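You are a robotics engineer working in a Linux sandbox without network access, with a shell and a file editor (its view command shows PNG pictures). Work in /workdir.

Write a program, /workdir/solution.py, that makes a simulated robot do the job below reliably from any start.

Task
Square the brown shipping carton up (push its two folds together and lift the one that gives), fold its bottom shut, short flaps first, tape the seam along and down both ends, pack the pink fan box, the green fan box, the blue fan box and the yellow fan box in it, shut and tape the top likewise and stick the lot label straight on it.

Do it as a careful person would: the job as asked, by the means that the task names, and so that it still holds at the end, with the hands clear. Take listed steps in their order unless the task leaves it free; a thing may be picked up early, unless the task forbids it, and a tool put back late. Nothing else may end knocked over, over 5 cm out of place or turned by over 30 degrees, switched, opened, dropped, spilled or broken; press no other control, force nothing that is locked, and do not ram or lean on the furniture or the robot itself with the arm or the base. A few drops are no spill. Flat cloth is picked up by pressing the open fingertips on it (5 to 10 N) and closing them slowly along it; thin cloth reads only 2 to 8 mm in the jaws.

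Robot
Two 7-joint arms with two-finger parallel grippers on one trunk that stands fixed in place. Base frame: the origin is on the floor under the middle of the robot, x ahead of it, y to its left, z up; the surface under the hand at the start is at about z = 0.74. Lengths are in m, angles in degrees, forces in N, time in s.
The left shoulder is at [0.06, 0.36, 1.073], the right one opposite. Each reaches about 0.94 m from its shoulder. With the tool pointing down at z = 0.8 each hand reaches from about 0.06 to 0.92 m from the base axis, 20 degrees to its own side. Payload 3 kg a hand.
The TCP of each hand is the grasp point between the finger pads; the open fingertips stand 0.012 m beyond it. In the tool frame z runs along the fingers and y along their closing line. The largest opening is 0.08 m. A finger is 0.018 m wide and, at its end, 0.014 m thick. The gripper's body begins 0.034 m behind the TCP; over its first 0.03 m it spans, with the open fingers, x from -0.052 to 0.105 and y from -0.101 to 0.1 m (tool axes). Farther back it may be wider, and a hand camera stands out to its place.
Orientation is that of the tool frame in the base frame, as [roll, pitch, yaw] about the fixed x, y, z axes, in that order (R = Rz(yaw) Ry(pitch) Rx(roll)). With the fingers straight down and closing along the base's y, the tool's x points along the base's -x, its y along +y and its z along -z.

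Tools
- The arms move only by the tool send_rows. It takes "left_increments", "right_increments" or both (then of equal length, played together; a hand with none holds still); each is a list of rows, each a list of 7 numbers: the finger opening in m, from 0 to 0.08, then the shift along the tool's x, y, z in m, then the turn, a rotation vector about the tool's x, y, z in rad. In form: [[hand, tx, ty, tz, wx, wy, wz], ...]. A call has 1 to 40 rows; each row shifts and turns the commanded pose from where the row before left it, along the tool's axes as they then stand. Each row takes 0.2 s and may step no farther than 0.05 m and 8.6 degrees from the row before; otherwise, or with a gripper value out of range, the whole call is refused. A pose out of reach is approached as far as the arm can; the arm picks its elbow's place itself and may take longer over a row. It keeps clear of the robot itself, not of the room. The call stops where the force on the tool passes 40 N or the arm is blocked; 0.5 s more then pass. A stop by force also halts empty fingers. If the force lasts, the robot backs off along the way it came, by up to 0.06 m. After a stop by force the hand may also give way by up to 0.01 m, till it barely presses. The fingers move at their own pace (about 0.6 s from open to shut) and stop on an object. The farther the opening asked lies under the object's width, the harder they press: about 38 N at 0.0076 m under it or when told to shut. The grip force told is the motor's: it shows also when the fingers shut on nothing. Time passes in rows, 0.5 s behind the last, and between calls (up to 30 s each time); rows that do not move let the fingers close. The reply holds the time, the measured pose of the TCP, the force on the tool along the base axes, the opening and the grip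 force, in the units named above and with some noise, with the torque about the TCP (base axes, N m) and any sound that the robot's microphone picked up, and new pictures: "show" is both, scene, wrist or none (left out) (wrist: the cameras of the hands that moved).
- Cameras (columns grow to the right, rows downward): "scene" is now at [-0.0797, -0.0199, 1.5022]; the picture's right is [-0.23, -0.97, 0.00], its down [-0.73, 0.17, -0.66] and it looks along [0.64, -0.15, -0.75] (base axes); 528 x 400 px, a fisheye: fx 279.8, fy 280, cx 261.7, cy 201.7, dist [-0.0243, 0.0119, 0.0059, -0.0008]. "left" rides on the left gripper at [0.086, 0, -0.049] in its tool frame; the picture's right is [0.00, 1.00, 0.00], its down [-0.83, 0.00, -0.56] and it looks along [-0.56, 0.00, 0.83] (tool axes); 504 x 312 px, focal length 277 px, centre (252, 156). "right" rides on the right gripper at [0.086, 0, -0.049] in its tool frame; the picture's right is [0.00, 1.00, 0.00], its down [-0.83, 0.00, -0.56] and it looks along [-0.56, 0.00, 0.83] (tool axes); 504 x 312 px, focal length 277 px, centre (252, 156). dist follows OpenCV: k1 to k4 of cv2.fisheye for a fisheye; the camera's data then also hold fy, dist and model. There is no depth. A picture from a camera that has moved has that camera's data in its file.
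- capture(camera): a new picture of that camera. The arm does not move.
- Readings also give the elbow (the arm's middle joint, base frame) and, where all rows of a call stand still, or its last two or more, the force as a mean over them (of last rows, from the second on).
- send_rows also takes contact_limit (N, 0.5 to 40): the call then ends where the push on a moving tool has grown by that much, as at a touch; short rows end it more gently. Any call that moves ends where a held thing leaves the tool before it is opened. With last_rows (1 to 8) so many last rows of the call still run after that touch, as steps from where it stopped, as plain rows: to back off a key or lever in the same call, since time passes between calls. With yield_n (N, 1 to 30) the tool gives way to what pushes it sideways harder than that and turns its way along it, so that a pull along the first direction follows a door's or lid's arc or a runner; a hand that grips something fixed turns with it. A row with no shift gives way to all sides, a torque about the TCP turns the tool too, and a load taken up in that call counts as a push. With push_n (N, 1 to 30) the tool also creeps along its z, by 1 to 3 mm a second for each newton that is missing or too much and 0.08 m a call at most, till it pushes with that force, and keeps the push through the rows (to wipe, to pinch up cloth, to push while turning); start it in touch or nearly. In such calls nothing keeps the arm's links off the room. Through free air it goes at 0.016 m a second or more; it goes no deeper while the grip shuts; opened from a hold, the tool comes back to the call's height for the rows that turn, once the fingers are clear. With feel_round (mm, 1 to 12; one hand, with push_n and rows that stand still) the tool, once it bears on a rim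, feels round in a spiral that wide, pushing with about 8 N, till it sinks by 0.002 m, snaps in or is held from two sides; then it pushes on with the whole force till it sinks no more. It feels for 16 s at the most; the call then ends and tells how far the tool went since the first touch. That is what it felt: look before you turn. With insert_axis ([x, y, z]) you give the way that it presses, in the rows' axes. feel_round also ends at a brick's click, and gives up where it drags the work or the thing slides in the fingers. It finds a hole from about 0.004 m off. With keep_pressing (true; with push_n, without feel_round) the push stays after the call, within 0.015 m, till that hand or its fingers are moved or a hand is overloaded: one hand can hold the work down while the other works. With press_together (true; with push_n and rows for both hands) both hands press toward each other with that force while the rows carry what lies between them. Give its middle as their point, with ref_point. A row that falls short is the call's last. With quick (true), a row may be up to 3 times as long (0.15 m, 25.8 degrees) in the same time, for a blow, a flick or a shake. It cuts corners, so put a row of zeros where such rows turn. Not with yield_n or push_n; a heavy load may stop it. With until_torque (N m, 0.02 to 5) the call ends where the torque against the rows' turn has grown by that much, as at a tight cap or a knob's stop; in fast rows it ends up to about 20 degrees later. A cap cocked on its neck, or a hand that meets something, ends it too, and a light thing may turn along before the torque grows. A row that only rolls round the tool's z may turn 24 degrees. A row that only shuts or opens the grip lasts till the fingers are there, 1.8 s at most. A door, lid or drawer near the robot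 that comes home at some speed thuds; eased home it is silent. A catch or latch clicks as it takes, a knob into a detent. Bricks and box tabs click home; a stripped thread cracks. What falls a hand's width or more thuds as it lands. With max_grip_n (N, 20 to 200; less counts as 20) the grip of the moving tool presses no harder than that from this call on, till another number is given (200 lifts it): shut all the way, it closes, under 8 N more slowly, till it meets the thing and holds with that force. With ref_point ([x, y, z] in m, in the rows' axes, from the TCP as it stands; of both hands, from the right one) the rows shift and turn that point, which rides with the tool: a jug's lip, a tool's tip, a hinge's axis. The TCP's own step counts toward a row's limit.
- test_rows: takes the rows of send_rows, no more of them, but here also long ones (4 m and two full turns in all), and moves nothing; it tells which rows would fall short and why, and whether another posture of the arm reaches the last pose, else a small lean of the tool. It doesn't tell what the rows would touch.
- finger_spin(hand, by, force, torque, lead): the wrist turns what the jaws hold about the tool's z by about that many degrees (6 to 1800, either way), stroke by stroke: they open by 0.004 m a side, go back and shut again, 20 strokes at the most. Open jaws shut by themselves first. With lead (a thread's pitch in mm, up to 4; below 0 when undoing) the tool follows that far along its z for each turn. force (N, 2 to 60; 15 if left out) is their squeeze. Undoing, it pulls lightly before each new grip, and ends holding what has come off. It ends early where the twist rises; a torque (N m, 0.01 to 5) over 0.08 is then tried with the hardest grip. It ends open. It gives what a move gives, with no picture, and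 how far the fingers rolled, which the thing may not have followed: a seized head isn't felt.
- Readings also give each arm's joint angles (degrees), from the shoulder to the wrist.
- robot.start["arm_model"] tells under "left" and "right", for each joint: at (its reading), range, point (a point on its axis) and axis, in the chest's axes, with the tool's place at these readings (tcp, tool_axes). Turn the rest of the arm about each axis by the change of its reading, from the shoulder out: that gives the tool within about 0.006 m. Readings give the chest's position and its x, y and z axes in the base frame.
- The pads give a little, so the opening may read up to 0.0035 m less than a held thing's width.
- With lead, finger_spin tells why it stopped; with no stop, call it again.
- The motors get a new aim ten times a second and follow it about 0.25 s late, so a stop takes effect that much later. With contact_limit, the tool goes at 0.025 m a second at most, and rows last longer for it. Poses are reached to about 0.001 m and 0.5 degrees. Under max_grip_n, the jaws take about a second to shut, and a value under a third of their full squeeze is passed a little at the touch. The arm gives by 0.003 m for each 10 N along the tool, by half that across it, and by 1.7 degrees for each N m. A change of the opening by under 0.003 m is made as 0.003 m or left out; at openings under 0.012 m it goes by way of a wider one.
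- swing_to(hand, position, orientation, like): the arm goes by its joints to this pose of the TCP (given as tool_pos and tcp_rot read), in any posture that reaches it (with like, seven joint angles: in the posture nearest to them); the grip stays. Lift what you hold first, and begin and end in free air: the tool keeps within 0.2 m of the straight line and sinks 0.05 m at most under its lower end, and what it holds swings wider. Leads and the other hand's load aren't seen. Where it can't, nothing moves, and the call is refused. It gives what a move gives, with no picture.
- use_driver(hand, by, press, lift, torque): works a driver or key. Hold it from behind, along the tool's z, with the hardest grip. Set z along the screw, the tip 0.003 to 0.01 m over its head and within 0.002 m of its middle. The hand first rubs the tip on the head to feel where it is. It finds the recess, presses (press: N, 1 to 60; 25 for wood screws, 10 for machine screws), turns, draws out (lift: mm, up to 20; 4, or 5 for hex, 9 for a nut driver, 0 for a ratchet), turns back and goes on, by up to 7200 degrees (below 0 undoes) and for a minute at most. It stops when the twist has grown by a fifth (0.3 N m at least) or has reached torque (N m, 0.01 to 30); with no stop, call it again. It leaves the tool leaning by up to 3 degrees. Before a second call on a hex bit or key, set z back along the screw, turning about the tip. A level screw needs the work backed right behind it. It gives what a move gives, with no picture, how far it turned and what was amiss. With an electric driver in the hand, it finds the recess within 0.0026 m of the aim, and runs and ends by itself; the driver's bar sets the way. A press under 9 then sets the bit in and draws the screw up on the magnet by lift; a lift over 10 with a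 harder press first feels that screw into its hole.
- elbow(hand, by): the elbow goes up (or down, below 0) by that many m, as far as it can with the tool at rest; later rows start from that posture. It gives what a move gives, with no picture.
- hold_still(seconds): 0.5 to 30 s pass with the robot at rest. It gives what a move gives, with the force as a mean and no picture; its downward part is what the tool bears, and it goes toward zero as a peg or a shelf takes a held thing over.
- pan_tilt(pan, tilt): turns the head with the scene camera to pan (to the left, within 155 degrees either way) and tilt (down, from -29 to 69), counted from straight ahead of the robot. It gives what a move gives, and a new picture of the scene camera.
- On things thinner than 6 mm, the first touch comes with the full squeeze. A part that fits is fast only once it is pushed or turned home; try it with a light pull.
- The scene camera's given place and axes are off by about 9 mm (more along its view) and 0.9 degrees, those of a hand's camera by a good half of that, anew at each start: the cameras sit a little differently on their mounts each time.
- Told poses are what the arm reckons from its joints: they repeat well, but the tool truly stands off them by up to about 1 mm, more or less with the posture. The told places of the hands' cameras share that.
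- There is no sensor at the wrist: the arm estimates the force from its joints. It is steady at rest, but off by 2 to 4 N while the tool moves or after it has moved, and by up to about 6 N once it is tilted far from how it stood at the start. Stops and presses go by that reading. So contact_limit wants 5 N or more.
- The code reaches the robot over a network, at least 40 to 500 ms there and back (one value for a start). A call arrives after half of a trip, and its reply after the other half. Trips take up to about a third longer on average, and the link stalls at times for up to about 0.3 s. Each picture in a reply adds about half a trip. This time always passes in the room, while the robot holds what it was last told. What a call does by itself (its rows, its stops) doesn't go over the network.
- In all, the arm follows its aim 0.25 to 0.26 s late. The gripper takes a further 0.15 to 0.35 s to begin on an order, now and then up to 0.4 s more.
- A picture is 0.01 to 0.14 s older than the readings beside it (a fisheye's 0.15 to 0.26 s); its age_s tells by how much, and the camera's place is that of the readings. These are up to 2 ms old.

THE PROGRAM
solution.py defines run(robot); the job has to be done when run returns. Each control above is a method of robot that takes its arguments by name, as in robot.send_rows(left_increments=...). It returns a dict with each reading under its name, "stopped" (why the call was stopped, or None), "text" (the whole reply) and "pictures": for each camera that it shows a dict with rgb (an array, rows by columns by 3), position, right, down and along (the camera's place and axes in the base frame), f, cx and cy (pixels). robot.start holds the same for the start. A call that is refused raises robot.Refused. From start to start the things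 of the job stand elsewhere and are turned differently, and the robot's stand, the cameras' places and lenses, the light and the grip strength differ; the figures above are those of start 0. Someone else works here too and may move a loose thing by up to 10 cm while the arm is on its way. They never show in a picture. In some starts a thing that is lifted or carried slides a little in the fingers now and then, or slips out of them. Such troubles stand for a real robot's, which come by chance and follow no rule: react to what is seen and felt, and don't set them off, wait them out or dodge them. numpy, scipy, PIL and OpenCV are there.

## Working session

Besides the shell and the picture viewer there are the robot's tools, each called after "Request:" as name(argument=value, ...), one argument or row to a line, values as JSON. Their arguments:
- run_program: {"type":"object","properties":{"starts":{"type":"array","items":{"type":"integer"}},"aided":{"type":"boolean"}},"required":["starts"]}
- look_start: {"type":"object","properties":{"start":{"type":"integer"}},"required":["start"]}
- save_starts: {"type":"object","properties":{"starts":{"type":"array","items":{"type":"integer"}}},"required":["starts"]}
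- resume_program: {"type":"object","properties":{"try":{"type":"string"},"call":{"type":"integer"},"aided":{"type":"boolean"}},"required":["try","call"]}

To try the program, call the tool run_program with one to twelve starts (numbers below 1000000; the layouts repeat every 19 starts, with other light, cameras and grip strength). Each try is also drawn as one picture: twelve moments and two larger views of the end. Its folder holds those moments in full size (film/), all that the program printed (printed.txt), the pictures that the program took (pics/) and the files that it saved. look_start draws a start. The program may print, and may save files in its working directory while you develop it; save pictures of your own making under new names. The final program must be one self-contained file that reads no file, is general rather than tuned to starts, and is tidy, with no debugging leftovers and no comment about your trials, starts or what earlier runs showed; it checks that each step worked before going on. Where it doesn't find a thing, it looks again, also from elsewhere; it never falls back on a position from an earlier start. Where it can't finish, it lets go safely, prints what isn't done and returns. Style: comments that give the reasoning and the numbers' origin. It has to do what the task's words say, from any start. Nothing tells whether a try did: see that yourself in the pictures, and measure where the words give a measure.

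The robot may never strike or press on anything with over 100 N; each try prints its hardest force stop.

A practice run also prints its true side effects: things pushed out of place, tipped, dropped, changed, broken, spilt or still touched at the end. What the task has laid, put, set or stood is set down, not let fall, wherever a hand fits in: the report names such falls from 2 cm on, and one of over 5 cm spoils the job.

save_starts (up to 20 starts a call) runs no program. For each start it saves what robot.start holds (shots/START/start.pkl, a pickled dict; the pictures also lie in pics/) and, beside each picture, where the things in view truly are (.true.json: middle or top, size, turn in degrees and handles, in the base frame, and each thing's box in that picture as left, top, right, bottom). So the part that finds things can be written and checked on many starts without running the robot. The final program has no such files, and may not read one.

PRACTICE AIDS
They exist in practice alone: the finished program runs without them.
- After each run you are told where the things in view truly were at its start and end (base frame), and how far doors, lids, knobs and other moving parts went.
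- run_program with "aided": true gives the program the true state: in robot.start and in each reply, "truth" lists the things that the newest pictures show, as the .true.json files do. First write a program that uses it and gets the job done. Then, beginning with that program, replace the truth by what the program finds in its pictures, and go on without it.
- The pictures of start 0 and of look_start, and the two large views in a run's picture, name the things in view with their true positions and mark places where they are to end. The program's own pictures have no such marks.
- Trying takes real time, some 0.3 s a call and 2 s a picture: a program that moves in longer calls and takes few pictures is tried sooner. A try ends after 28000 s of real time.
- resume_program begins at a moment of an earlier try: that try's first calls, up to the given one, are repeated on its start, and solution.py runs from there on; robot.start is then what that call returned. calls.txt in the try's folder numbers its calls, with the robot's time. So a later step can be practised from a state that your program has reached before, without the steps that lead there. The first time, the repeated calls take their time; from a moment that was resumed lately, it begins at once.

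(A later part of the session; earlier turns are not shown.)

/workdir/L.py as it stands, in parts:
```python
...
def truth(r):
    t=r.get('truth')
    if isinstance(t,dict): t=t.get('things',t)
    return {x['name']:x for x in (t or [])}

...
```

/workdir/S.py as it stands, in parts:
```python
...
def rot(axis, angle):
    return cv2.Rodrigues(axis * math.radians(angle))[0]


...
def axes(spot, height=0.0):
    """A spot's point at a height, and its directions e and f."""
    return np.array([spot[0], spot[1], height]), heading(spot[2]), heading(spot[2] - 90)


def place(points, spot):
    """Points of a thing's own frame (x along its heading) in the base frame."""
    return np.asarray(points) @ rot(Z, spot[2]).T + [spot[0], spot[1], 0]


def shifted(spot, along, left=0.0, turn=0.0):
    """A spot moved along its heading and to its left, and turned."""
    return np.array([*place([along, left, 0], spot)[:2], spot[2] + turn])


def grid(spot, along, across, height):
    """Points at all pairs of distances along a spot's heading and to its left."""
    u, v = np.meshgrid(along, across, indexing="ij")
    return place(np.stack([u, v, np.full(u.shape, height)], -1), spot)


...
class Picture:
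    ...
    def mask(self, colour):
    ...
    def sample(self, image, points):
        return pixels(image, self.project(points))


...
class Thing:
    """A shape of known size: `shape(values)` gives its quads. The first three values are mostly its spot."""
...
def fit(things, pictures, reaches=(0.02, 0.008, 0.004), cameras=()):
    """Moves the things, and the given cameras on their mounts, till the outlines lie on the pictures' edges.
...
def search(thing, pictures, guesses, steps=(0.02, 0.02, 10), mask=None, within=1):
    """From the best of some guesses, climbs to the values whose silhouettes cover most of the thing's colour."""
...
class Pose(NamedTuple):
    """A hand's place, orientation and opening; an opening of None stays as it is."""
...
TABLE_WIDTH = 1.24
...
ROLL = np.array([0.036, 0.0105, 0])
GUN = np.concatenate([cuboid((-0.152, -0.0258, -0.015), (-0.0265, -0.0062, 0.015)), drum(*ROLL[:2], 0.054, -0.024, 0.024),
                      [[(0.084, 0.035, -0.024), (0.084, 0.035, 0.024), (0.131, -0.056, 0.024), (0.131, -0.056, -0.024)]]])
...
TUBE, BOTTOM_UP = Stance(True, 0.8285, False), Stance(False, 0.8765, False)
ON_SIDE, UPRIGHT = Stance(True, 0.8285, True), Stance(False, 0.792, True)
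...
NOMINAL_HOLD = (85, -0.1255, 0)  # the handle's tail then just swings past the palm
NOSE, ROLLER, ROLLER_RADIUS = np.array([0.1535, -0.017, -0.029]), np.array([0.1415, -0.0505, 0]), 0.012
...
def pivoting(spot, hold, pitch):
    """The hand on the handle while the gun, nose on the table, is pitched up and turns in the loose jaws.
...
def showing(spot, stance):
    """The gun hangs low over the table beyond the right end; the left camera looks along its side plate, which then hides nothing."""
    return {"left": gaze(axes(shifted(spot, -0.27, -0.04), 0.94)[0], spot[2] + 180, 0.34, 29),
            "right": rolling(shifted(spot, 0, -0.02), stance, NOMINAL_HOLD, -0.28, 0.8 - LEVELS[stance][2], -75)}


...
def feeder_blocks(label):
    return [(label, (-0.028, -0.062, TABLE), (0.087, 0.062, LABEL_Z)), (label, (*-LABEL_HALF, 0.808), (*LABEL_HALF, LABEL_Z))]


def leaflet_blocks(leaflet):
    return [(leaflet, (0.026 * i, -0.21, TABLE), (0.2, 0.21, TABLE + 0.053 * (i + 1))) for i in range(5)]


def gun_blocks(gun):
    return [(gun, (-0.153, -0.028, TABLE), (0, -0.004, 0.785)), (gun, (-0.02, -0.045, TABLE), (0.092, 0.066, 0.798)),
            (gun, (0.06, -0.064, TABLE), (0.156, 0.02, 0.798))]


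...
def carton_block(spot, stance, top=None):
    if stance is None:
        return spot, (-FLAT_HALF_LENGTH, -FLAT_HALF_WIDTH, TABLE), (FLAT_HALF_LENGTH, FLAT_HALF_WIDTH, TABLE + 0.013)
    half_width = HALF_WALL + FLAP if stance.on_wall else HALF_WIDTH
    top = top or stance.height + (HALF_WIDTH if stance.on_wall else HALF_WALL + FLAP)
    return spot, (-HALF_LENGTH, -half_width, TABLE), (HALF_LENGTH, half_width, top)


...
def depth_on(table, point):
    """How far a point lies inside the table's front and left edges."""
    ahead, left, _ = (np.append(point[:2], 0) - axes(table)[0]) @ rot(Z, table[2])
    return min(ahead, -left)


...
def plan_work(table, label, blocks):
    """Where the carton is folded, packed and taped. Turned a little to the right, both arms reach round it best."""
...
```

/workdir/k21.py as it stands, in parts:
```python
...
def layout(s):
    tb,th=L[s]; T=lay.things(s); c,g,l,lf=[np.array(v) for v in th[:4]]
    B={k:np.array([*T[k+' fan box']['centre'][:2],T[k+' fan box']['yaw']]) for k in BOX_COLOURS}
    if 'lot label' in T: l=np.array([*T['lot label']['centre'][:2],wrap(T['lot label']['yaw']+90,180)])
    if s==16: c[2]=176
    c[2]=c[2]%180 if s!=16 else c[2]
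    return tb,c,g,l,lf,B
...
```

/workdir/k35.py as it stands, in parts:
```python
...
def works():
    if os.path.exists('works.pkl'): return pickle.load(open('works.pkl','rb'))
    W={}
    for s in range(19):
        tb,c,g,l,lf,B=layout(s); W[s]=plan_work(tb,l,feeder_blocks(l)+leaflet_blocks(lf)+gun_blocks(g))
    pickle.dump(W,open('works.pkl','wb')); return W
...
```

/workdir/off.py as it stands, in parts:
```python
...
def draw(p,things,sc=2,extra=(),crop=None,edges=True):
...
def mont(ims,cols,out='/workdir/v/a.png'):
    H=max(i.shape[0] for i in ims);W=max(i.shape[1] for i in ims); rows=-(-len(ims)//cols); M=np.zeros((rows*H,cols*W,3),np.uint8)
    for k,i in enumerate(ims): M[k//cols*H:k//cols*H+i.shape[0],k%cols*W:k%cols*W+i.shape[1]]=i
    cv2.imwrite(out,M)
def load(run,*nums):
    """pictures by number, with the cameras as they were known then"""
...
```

```bash
cd /workdir && for r in 109_start50 109_start55 106_start24 109_start41 109_start42; do echo == $r; grep -n "left the tool\|thud" runs/$r/log.txt | cut -c1-260 | head -8; done; ls runs/109_start50 | tail -30 | tr '\n' ' '; cat x71.py
```

```text
== 109_start50
171:  336.4 send_ tape>pick_gun:1871 R [ 0.568 -0.664  0.905] F[ 1 -1 -1] o0.024 J[-31  19   0 121   2  36 -15]   STOP stopped in row 16 (right hand): the held thing left the tool; the commanded pose is now the measured one
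190:  379.5 send_ tape>measure_hold:1881 R [ 0.42  -0.512  1.067] F[1 0 0] o0.012 J[  6 -26 -33 142   1  68  -8]   STOP stopped in row 16 (right hand): the held thing left the tool; the commanded pose is now the measured one
191:LETGO <run_path>.Dropped: a move ended early (stopped in row 16 (right hand): the held thing left the tool; the commanded pose is now the measured one) ['tape:1990', 'measure_hold:1881', 'move:535']
== 109_start55
377:  774.8 send_ lay_in>carry_box:1556 L [0.647 0.245 0.858] F[-1 -1  2] o0.034 J[ 10  26   1 117  -1  37  -6]   STOP stopped in row 5 (left hand): the held thing left the tool; the commanded pose is now the measured one
446:  906.1 send_ lay_in>carry_box:1561 L [0.752 0.109 0.991] F[0 0 2] o0.040 J[  24   39   -6   74    4   68 -133] thud  STOP stopped in row 5 (left hand): the held thing left the tool; the commanded pose is now the measured one
576:  1163.0 send_ tape>measure_hold:1881 R [ 0.577 -0.549  1.073] F[2 2 0] o0.000 J[-40   0  17 119  12  61 -22]   STOP stopped in row 8 (right hand): the held thing left the tool; the commanded pose is now the measured one
577:LETGO <run_path>.Dropped: a move ended early (stopped in row 8 (right hand): the held thing left the tool; the commanded pose is now the measured one) ['tape:1990', 'measure_hold:1881', 'move:535']
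== 106_start24
253:  510.9 send_ tape>pick_gun:1865 R [ 0.626 -0.614  0.832] F[-2  1  0] o0.009 J[-31  32   7 112  -7  36 -32]   STOP stopped in row 8 (right hand): the held thing left the tool; the commanded pose is now the measured one
331:  689.6 send_ tape>measure_hold:1875 R [ 0.573 -0.564  1.157] F[0 1 1] o0.000 J[-41   2  12 103  22  83 -35] thud  STOP stopped in row 11 (right hand): the held thing left the tool; the commanded pose is now the measured one
332:LETGO <run_path>.Dropped: a move ended early (stopped in row 11 (right hand): the held thing left the tool; the commanded pose is now the measured one) ['tape:1985', 'measure_hold:1875', 'move:535']
== 109_start41
68:  107.7 send_ set_box_down>carry_box:1561 L [0.432 0.12  0.871] F[-1  0  0] o0.026 J[ 36   4  -3 148   0  27  58] thud  STOP stopped in row 4 (left hand): the held thing left the tool; the commanded pose is now the measured one
180:  397.2 send_ tape>measure_hold:1881 R [ 0.497 -0.512  1.072] F[ 0  1 -1] o0.000 J[-23 -12   0 132  13  65 -30]   STOP stopped in row 8 (right hand): the held thing left the tool; the commanded pose is now the measured one
181:LETGO <run_path>.Dropped: a move ended early (stopped in row 8 (right hand): the held thing left the tool; the commanded pose is now the measured one) ['tape:1990', 'measure_hold:1881', 'move:535']
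588:  1304.4 send_ tape>pick_gun:1871 R [ 0.484 -0.616  0.822] F[ 0 -1  0] o0.019 J[-27  18  -4 138   3  23 -62]   STOP stopped in row 6 (right hand): the held thing left the tool; the commanded pose is now the measured one
== 109_start42
378:  839.8 send_ lay_in>carry_box:1556 L [0.528 0.328 0.958] F[ 0 -5  1] o0.027 J[  3  -4   0 141   1  42 -14] thud  STOP stopped in row 10 (left hand): the held thing left the tool; the commanded pose is now the measured one
p059_right.pkl p060_scene.pkl p061_scene.pkl p062_left.pkl p063_left.pkl p064_left.pkl p065_right.pkl p066_right.pkl p067_right.pkl p068_scene.pkl p069_left.pkl p070_right.pkl p071_right.pkl p072_scene.pkl p073_scene.pkl p074_left.pkl p075_left.pkl p076_left.pkl p077_right.pkl p078_right.pkl p079_right.pkl pics printed.txt solution.py state0.pkl state1.pkl state2.pkl state3.pkl state4.pkl state5.pkl def SHOT(job, tag, cam='right'):
    c = job.rig.robot.capture(camera=cam); cv2.imwrite(f"q{tag}.png", c['pictures'][cam]['rgb'][:, :, ::-1])
def exp(job):
    rig = job.rig
    job.confirm()
    m, e, f = axes(job.carton, 0.965)
    holder = partial(holding, job.carton, job.stance, -0.075)
    job.fly(right=gaze(m - e * 0.075, job.carton[2] + 10, 0.22, 48)); TRUE_CARTON(job, 'right')
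    job.fly(left=standing_by(job.carton, job.stance)); TRUE_CARTON(job, 'standby')
    job.fly(left=[holder(47, 0.025).moved(-f * 0.13)], over=TABLE, wrist=-175); TRUE_CARTON(job, 'swung')
    rig.move(left=holder(47, 0.025), step=0.03); TRUE_CARTON(job, 'in')
    SHOT(job, '00')
    for i, key in enumerate([(47,), (54,), (62,), (66,), (70,), (75,), (80,), (85,), (90,), (90, -0.012)]):
        try: rig.move(left=holder(*key), step=0.004, turn=2)
        except Trouble as t: LOG('T', t); break
        finally: TRUE_CARTON(job, str(key)); SHOT(job, '%02d' % (i + 1))
```

```bash
cd /workdir && cat > k70.py <<'E'
from off import *
ims=[]
for run in ('109_start50','109_start55','106_start24'):
    fs=sorted(glob.glob(f'runs/{run}/p*_*.pkl')); 
    ps=load(run,*[int(f.split('/')[-1][1:4]) for f in fs[-14:]])
    for p in ps:
        g=p.truth.get('red tape gun')
        if g: print(run,p.tag,{k:v for k,v in g.items() if k!='name'})
    best=[p for p in ps if 'right' in p.tag and 'red tape gun' in p.truth][-3:]
    ims+=[draw(p,[],1.3) for p in best]
mont(ims,3)
E
python k70.py | cut -c1-330 | awk 'NR%3==0'
```

```text
109_start50 p068_scene {'centre': [0.402, -0.394, 0.828], 'size': [0.307, 0.125, 0.058], 'yaw': -93.0, 'tilt': 60, 'foot_top_z': [0.676, 0.981], 'handles': [[0.393, -0.334, 0.902]]}
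109_start50 p071_right {'centre': [0.402, -0.394, 0.828], 'size': [0.307, 0.125, 0.058], 'yaw': -93.0, 'tilt': 60, 'foot_top_z': [0.676, 0.981], 'handles': [[0.393, -0.334, 0.902]]}
109_start50 p074_left {'centre': [0.402, -0.394, 0.828], 'size': [0.307, 0.125, 0.058], 'yaw': -93.0, 'tilt': 60, 'foot_top_z': [0.676, 0.981], 'handles': [[0.393, -0.334, 0.902]]}
109_start50 p077_right {'centre': [0.402, -0.394, 0.828], 'size': [0.307, 0.125, 0.058], 'yaw': -93.0, 'tilt': 60, 'foot_top_z': [0.676, 0.981], 'handles': [[0.393, -0.334, 0.902]]}
109_start55 p157_right {'centre': [0.541, -0.428, 0.789], 'size': [0.307, 0.125, 0.058], 'yaw': -53.0, 'tilt': 90, 'foot_top_z': [0.676, 0.903], 'handles': [[0.485, -0.353, 0.772]]}
109_start55 p160_left {'centre': [0.541, -0.428, 0.789], 'size': [0.307, 0.125, 0.058], 'yaw': -53.0, 'tilt': 90, 'foot_top_z': [0.676, 0.903], 'handles': [[0.485, -0.353, 0.772]]}
109_start55 p163_scene {'centre': [0.541, -0.428, 0.789], 'size': [0.307, 0.125, 0.058], 'yaw': -53.0, 'tilt': 90, 'foot_top_z': [0.676, 0.903], 'handles': [[0.485, -0.353, 0.772]]}
109_start55 p166_left {'centre': [0.541, -0.428, 0.789], 'size': [0.307, 0.125, 0.058], 'yaw': -53.0, 'tilt': 90, 'foot_top_z': [0.676, 0.903], 'handles': [[0.485, -0.353, 0.772]]}
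109_start55 p169_right {'centre': [0.541, -0.428, 0.789], 'size': [0.307, 0.125, 0.058], 'yaw': -53.0, 'tilt': 90, 'foot_top_z': [0.676, 0.903], 'handles': [[0.485, -0.353, 0.772]]}
106_start24 p081_scene {'centre': [0.623, -0.377, 0.767], 'size': [0.307, 0.125, 0.058], 'yaw': -23.0, 'tilt': 176, 'foot_top_z': [0.727, 0.808], 'handles': [[0.544, -0.325, 0.761]]}
```

View /workdir/v/a.png

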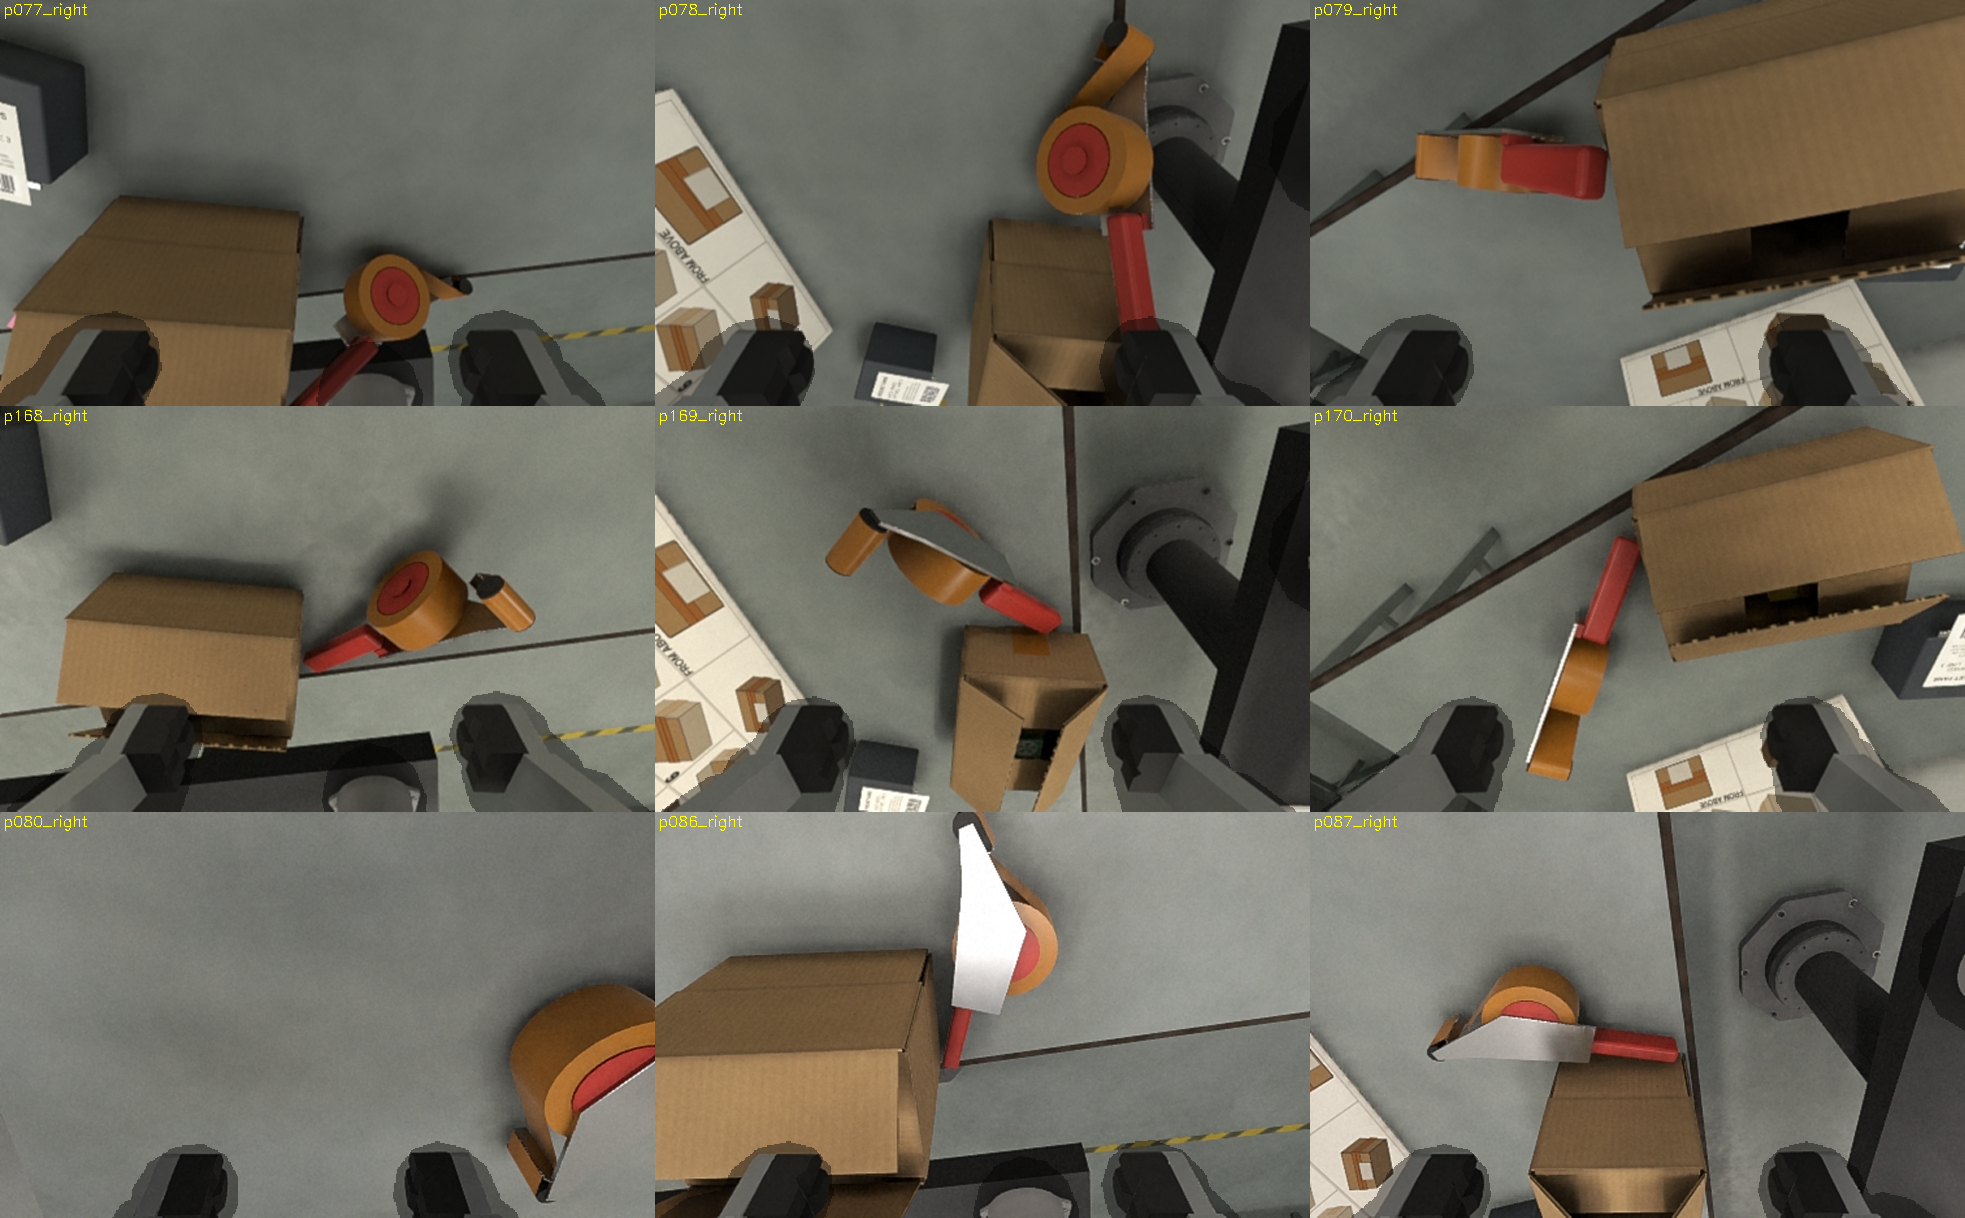

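```bash
cd /workdir && cat k35.py | head -30; echo ----; head -c 1500 k64.py; echo; echo ----; cat k30.py | head -40
```

```text
from k21 import *
import os
def works():
    if os.path.exists('works.pkl'): return pickle.load(open('works.pkl','rb'))
    W={}
    for s in range(19):
        tb,c,g,l,lf,B=layout(s); W[s]=plan_work(tb,l,feeder_blocks(l)+leaflet_blocks(lf)+gun_blocks(g))
    pickle.dump(W,open('works.pkl','wb')); return W
def pair(pl,pr):
    A,B=filled(('left',pl))[0],filled(('right',pr))[0]
    return (np.linalg.norm(A[:,None,:3]-B[None,:,:3],axis=2)-A[:,3:4]-B[None,:,3]).min()
if __name__=='__main__':
  W=works(); print({s:tuple(w.round(2).tolist()) for s,w in W.items()})
  for a,b in ((0,0),(0.03,0.03),(0.04,0.04),(0.05,0),(0,0.05)):
    out=[]
    for s,w in W.items():
        e=heading(w[2]); g=[]
        P=lambda side,st,*k,**kw:on_long_flap(side,w,st,*k,**kw).moved(e*(a if side>0 else -b))
        g.append(min(pair(P(1,BOTTOM_UP,0,off=0.02).moved(Z*z),P(-1,BOTTOM_UP,0,off=0.02).moved(Z*z)) for z in (0,0.1)))
        g.append(min(pair(P(1,BOTTOM_UP,an),P(-1,BOTTOM_UP,an)) for an in (0,20,40,60)))
        g.append(min(pair(P(1,UPRIGHT,0,off=0.02).moved(Z*z),P(-1,UPRIGHT,90,0.05)) for z in (0,0.05,0.1)))
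        g.append(min(pair(P(1,UPRIGHT,an),P(-1,UPRIGHT,90,0.05)) for an in (0,20,40,60)))
        out.append(g)
    out=np.array(out); print(a,b,'min',out.min(0).round(3),'median',np.median(out,0).round(3),'s4',out[4].round(3),'s3',out[3].round(3))
----
from k35 import *
hold=np.array((85,-0.13,0.002))
WS=[np.array(w) for w in ((0.5,-0.2,70),(0.565,-0.2,70),(0.535,-0.16,75),(0.468,-0.2,80),(0.594,-0.16,80),(0.498,-0.18,85),(0.6,-0.16,90),(0.434,-0.2,90))]
def gp(A,B): return (np.linalg.norm(A[:,None,:3]-B[None,:,:3],axis=2)-A[:,3:4]-B[None,:,3]).min()
def gunpts(pr):
    P=[(x,-0.017,0,0.016) for x in np.arange(-0.14,-0.02,0.015)]+[(x,y,0.029,0.004) for x in np.arange(-0.02,0.155,0.012) for y in np.arange(-0.06,0.03,0.012)]
    P+=[(0.036+0.032*cosd(a),0.0105+0.032*sind(a),0,0.026) for a in range(0,360,30)]+[(0.1415,-0.0505,z,0.012) for z in (-0.015,0,0.015)]
    P=np.array(P); h=gun_holding(hold)
    return np.column_stack([(P[:,:3]-h.position)@h.R@pr.R.T+pr.position,P[:,3]])
def left(p,wrist=-175):
    q=joints_for('left',p,wrist); return np.concatenate([hand_spheres(*p),arm_spheres('left',q)]),q
if __name__=='__main__':
  for key,nearer in (((0.19,0,-72),-0.035),((0.19,0,-72),-0.07),((0.2,0,-78),-0.08),((0.19,0.0,-72),-0.1)):
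    for yaw,h in ((50,0.075),(38,0.075),(38,0.05),(30,0.075)):
        r=[]
        for w in WS:
            for st in LEVELS:
                pr=rolling(w,st,hold,*key).moved(-nearer*axes(w)[2]); S,q=left(holding(w,st,h,-0.075,yaw)); R,e=filled(('right',pr))
                r.append((gp(S,gunpts(pr)),gp(S,R),e*8,np.minimum(q-LIMITS[:,0],LIMITS[:,1]-q).min(),gap(gunpts(pr),leaflet_blocks(np.array([0.8,-0.3,0])))))
        r=np.array(r); print(key,nearer,yaw,h,'min',r.min(0).round(3),'med',np.median(r
----
from k35 import *
class Fake(Job):
    def __init__(s,n):
        s.table,s.carton,s.gun,s.label,s.leaflet,s.boxes=layout(n); s.stance=None; s.flaps=OPEN; s.skew=0; s.out=[]; s.offered=None
    def locate_boxes(s): pass
    def pick_box(s,c,choose): s.c=c; g=choose(s.boxes[c]); s.g=g; return g
    def set_box_down(s,spot,grip): s.out.append(f'{s.c[0]}{grip[2] or ""}>{spot[0]:.2f},{spot[1]:.2f}'); s.boxes[s.c]=spot
    def slide_box(s,c):
        p,sh=plan_slide(s.boxes[c],s.table,s.blocks_around(c)); s.boxes[c]=s.boxes[c]+sh; s.out.append(f'slide {c[0]} {sh[:2].round(2)}')
    def drag(s,goal,top,o=(0,0)): s.out.append(f"drag{s.carton.round(2)}{(goal-s.carton).round(2)} o{np.round(o,3)} e{min(trials(drag_uses(s.carton,goal,top,o),s.fixed_blocks())):.1f} g{min(pair(*dragging(s.carton,goal,h,top,o).values()) for h in (0,.5,1)):.3f}"); s.carton=goal
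    def lay_in(s,c,*a): s.out.append('['+c[0]+']')
    def packed(s): return BOX_COLOURS
    def measure(s): pass
for n in (map(int,sys.argv[1:]) if sys.argv[1:] else range(19)):
    j=Fake(n); t=time.time()
    try:
        j.make_room(); j.stance=UPRIGHT; j.carton=j.work
        for c in BOX_COLOURS: j.pack(c)
    except Trouble as e: j.out.append('TROUBLE '+str(e))
    print(n,j.work.round(2),*j.out,round(time.time()-t))
```

```bash
cd /workdir && cat > k71.py <<'E'
from k35 import *
im=[]
W=works()
for s in range(19):
    tb,c,g,l,lf,B=layout(s); w=plan_work(tb,l,feeder_blocks(l)+leaflet_blocks(lf)+gun_blocks(g)); W[s]=w
    sh=showing(w,BOTTOM_UP)['right']; nose=axes(shifted(w,-0.28,-0.02))[0]
    n0=place(NOSE,g); up=pivoting(g,NOMINAL_HOLD,85)
    print(s,'table',tb.round(2),'gun',g.round(2),'nose',n0[:2].round(2),'d%.2f'%depth_on(tb,n0),'lean %.0f'%math.degrees(math.acos(-up.R[2,2])),'work',w.round(2),'d%.2f'%depth_on(tb,w),'show',nose[:2].round(2),'d%.2f'%depth_on(tb,nose),'leaf',lf.round(2),'label',l.round(2))
    I=np.full((330,330,3),255,np.uint8); T=lambda P:np.int32([[(0.3-p[1])*300,(1.3-p[0])*300] for p in P])
    def blk(b,col): sp,lo,hi=b; cv2.polylines(I,[T(place([(lo[0],lo[1],0),(hi[0],lo[1],0),(hi[0],hi[1],0),(lo[0],hi[1],0)],sp))],True,col,1)
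    for b in feeder_blocks(l)+leaflet_blocks(lf)[:1]: blk(b,(0,0,0))
    for b in gun_blocks(g): blk(b,(0,0,255))
    blk(carton_block(w,UPRIGHT),(0,100,200)); blk((tb,(0,-1.24),(0.8,0)),(120,120,120)); cv2.circle(I,tuple(T([nose])[0].tolist()),3,(255,0,0),-1); cv2.putText(I,str(s),(3,14),0,0.5,(0,0,0),1); im.append(I)
pickle.dump(W,open('works.pkl','wb'))
from off import mont
mont(im,5)
E
python k71.py
```

```text
0 table [ 0.42  0.28 -0.5 ] gun [ 0.73 -0.72  7.57] nose [ 0.89 -0.72] d0.48 lean 21 work [ 0.52 -0.2  70.  ] d0.11 show [ 0.45 -0.47] d0.04 leaf [ 0.88 -0.38  1.62] label [ 0.76 -0.16 15.  ]
1 table [ 0.33  0.4  -0.5 ] gun [ 0.54 -0.58  6.07] nose [ 0.7  -0.58] d0.38 lean 14 work [ 0.47 -0.18 80.  ] d0.15 show [ 0.44 -0.46] d0.12 leaf [ 0.81 -0.26  1.  ] label [ 0.68 -0.05 14.  ]
2 table [0.49 0.36 0.  ] gun [ 0.72 -0.67 17.91] nose [ 0.87 -0.64] d0.38 lean 14 work [ 0.6  -0.16 90.  ] d0.11 show [ 0.62 -0.44] d0.13 leaf [ 0.93 -0.39 -1.09] label [ 0.78  0.   25.  ]
3 table [0.32 0.45 0.  ] gun [ 0.58 -0.54 29.6 ] nose [ 0.72 -0.48] d0.41 lean 14 work [ 0.47 -0.2  80.  ] d0.15 show [ 0.44 -0.48] d0.12 leaf [ 0.8  -0.3   2.75] label [0.68 0.08 6.  ]
4 table [ 0.36  0.5  -0.5 ] gun [ 0.57 -0.49  9.46] nose [ 0.72 -0.49] d0.37 lean 14 work [ 0.48 -0.18 80.  ] d0.13 show [ 0.45 -0.46] d0.10 leaf [ 0.82 -0.19 -1.02] label [0.7  0.13 0.  ]
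5 table [ 0.49  0.44 -1.5 ] gun [ 0.73 -0.59 11.3 ] nose [ 0.88 -0.57] d0.42 lean 14 work [ 0.58 -0.18 80.  ] d0.11 show [ 0.55 -0.46] d0.09 leaf [ 1.02 -0.31 -3.12] label [ 0.81  0.1  11.  ]
6 table [0.46 0.44 0.5 ] gun [ 0.74 -0.56 20.46] nose [ 0.89 -0.52] d0.42 lean 14 work [ 0.57 -0.18 80.  ] d0.11 show [ 0.54 -0.46] d0.08 leaf [ 0.94 -0.22 -2.17] label [  0.8    0.08 -25.  ]
7 table [ 0.37  0.31 -0.5 ] gun [ 0.61 -0.67  6.77] nose [ 0.76 -0.67] d0.39 lean 14 work [ 0.5 -0.2 70. ] d0.13 show [ 0.42 -0.47] d0.06 leaf [ 0.83 -0.49 -1.43] label [ 0.74 -0.1  26.  ]
8 table [0.41 0.28 0.5 ] gun [ 0.68 -0.67 -2.74] nose [ 0.83 -0.69] d0.42 lean 14 work [ 0.52 -0.2  70.  ] d0.11 show [ 0.44 -0.47] d0.03 leaf [ 0.89 -0.39 -5.62] label [ 0.79 -0.1  16.  ]
9 table [ 0.39  0.45 -0.5 ] gun [ 0.59 -0.52  8.32] nose [ 0.74 -0.52] d0.36 lean 14 work [ 0.5 -0.2 75. ] d0.11 show [ 0.44 -0.48] d0.06 leaf [ 0.84 -0.23 -1.65] label [0.74 0.08 0.  ]
10 table [ 0.41  0.3  -0.5 ] gun [ 0.59 -0.68  8.05] nose [ 0.75 -0.68] d0.35 lean 14 work [ 0.52 -0.2  70.  ] d0.11 show [ 0.44 -0.47] d0.04 leaf [ 0.87 -0.39  3.49] label [  0.77  -0.07 -17.  ]
11 table [0.38 0.43 0.5 ] gun [ 0.62 -0.51 24.43] nose [ 0.77 -0.47] d0.38 lean 14 work [ 0.51 -0.2  80.  ] d0.13 show [ 0.48 -0.48] d0.10 leaf [ 0.86 -0.3  -1.14] label [ 0.73  0.06 14.  ]
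12 table [0.37 0.32 0.  ] gun [  0.64  -0.67 -17.46] nose [ 0.78 -0.73] d0.41 lean 14 work [ 0.48 -0.2  75.  ] d0.11 show [ 0.42 -0.48] d0.06 leaf [ 0.83 -0.34  0.46] label [  0.71  -0.04 -28.  ]
13 table [0.37 0.44 0.  ] gun [ 0.58 -0.55  9.31] nose [ 0.73 -0.55] d0.37 lean 14 work [ 0.5  -0.18 85.  ] d0.13 show [ 0.49 -0.46] d0.13 leaf [ 0.81 -0.34 -8.23] label [ 0.68  0.09 11.  ]
14 table [0.42 0.45 1.5 ] gun [ 0.66 -0.54 11.01] nose [ 0.81 -0.53] d0.37 lean 14 work [ 0.54 -0.2  85.  ] d0.11 show [ 0.54 -0.48] d0.10 leaf [ 0.9  -0.23  1.14] label [0.74 0.08 0.  ]
15 table [ 0.46  0.35 -1.  ] gun [ 0.7  -0.6  24.38] nose [ 0.85 -0.55] d0.40 lean 14 work [ 0.56 -0.18 70.  ] d0.11 show [ 0.49 -0.45] d0.04 leaf [ 0.93 -0.35  4.04] label [ 0.83 -0.04 -4.  ]
16 table [0.31 0.4  1.  ] gun [ 0.51 -0.54 10.46] nose [ 0.67 -0.52] d0.34 lean 14 work [ 0.43 -0.2  90.  ] d0.11 show [ 0.45 -0.48] d0.13 leaf [ 0.76 -0.29 -6.9 ] label [ 0.62  0.03 12.  ]
17 table [0.42 0.38 0.5 ] gun [ 0.67 -0.62  5.1 ] nose [ 0.83 -0.62] d0.40 lean 14 work [ 0.54 -0.16 75.  ] d0.11 show [ 0.48 -0.44] d0.05 leaf [ 0.88 -0.36  2.43] label [  0.76  -0.01 -26.  ]
18 table [0.48 0.42 0.  ] gun [ 0.72 -0.59 18.03] nose [ 0.87 -0.56] d0.39 lean 14 work [ 0.59 -0.16 80.  ] d0.11 show [ 0.57 -0.44] d0.08 leaf [ 0.93 -0.39 -2.92] label [ 0.81  0.06 18.  ]
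```

View /workdir/v/a.png

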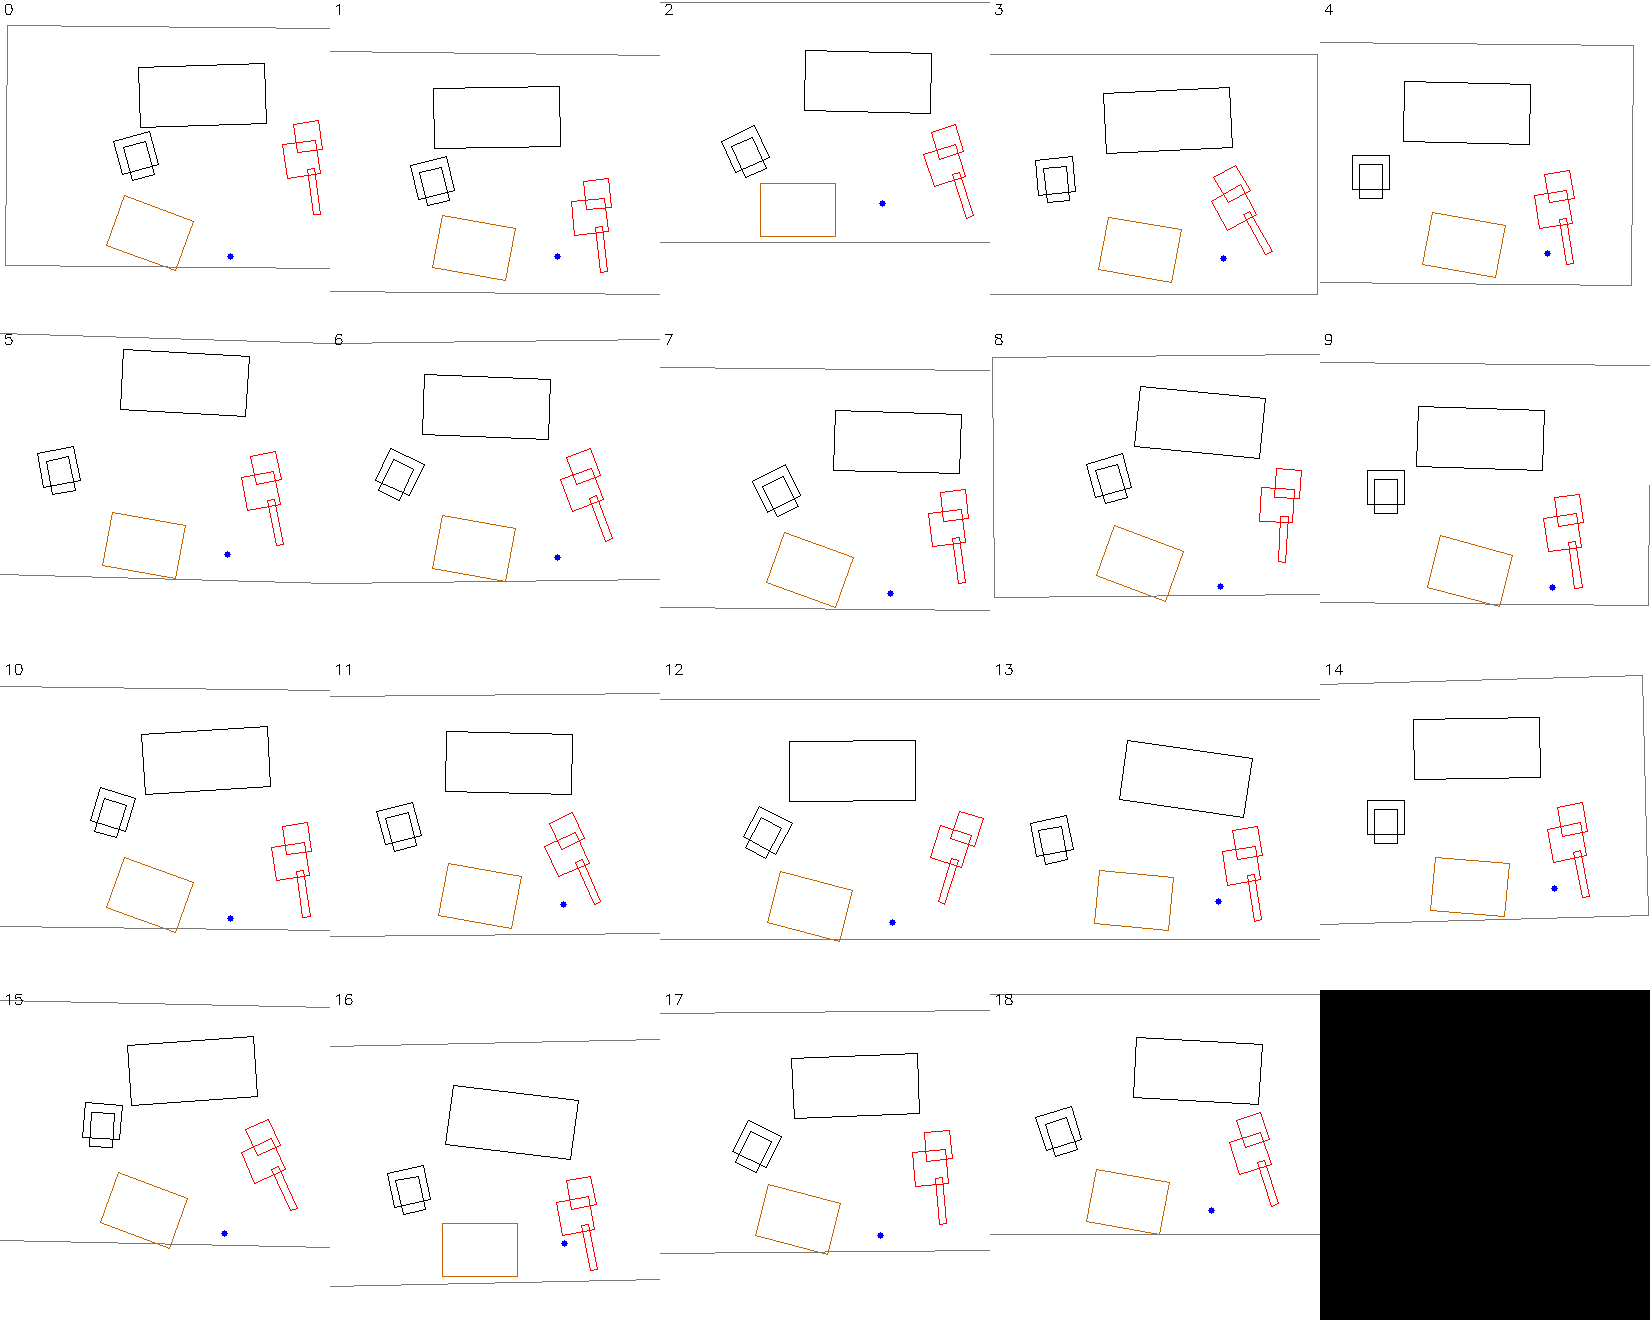

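```bash
cd /workdir && cat > k72.py <<'E'
from off import *
import time
def tumbled(values):
    x, y, turn, z, pitch, roll = values
    R = rot(Z, turn) @ rot(Y, pitch) @ rot(X, roll)
    return Pose(np.array([x, y, z]) - R @ ROLL, R)
def gun_middle(pictures, table):
    points = np.array([grid(table, np.arange(0, 0.6, 0.012), np.arange(-TABLE_WIDTH, 0, 0.012), z) for z in np.arange(0.77, 1.0, 0.015)])
    votes = sum(p.sample(cv2.blur(np.float32(p.mask("gun") * p.clear), (21, 21)), points) for p in pictures)
    return points.reshape(-1, 3)[votes.argmax()]
def find_fallen(pictures, middle):
    def shape(values):
        g = tumbled(values); return GUN @ g.R.T + g.position
    out = []
    for pitch, roll in itertools.product((-10, 45), (0, 90, 180, 270)):
        gun = Thing("gun", shape, (*middle[:2], 0, middle[2], pitch, roll), (0.05, 0.05, 20, 0.05, 20, 20))
        search(gun, pictures, [(*middle[:2], a) for a in range(0, 360, 15)], (0.015, 0.015, 12, 0.015, 15, 20))
        fit([gun], pictures, (0.012, 0.006, 0.004)); out.append(gun)
    print([(g.evidence, round(g.match,2)) for g in out])
    return max(out, key=lambda g: g.evidence)
if __name__=='__main__':
  ims=[]
  for run,nums in (('109_start50',(73,77,78,79)),('109_start55',(164,168,169,170)),('106_start24',(82,86,87,88))):
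    ps=load(run,*nums); print([p.tag for p in ps]); tb=pickle.load(open(f'runs/{run}/state5.pkl','rb'))[1][1]['table']
    t=time.time(); m=gun_middle(ps,tb); g=find_fallen(ps,m); P=tumbled(g.values); T=[p.truth['red tape gun'] for p in ps if 'red tape gun' in p.truth][0]
    print(run,m,g.values,g.match,g.evidence,'centre',P.position,T['centre'],'handle',P.position+P.R@[-0.0915,-0.0172,0],T['handles'],round(time.time()-t,1))
    ims+=[draw(p,[g],1) for p in ps]
  mont(ims,4)
E
python k72.py
```

```text
['p073_scene', 'p077_right', 'p078_right', 'p079_right']
[(205, 0.4), (205, 0.4), (321, 0.5), (321, 0.5), (301, 0.69), (98, 0.18), (208, 0.5), (300, 0.69)]
109_start50 [ 0.428 -0.39   0.815] [  0.4079  -0.4178  79.5534   0.8015 -30.8438 229.1374] 0.5039246467817896 321 centre [ 0.3948 -0.451   0.7899] [0.402, -0.394, 0.828] handle [ 0.3683 -0.5327  0.7542] [[0.393, -0.334, 0.902]] 2.9
['p164_scene', 'p168_right', 'p169_right', 'p170_right']
[(520, 0.66), (373, 0.57), (175, 0.3), (467, 0.72), (177, 0.28), (327, 0.45), (69, 0.15), (86, 0.2)]
109_start55 [ 0.572 -0.476  0.845] [  0.5692  -0.4528 308.7691   0.7974 -22.0536 -79.3919] 0.6557377049180327 520 centre [ 0.5444 -0.425   0.7935] [0.541, -0.428, 0.789] handle [ 0.4849 -0.3559  0.7748] [[0.485, -0.353, 0.772]] 2.9
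['p082_scene', 'p086_right', 'p087_right', 'p088_right']
[(123, 0.19), (212, 0.27), (135, 0.25), (211, 0.28), (113, 0.17), (173, 0.24), (80, 0.17), (32, 0.06)]
106_start24 [ 0.624 -0.424  0.785] [  0.6407  -0.4213 320.5084   0.7575  11.5245  99.5261] 0.2656641604010025 212 centre [ 0.613  -0.3962  0.7546] [0.623, -0.377, 0.767] handle [ 0.543  -0.3348  0.7562] [[0.544, -0.325, 0.761]] 2.7
```

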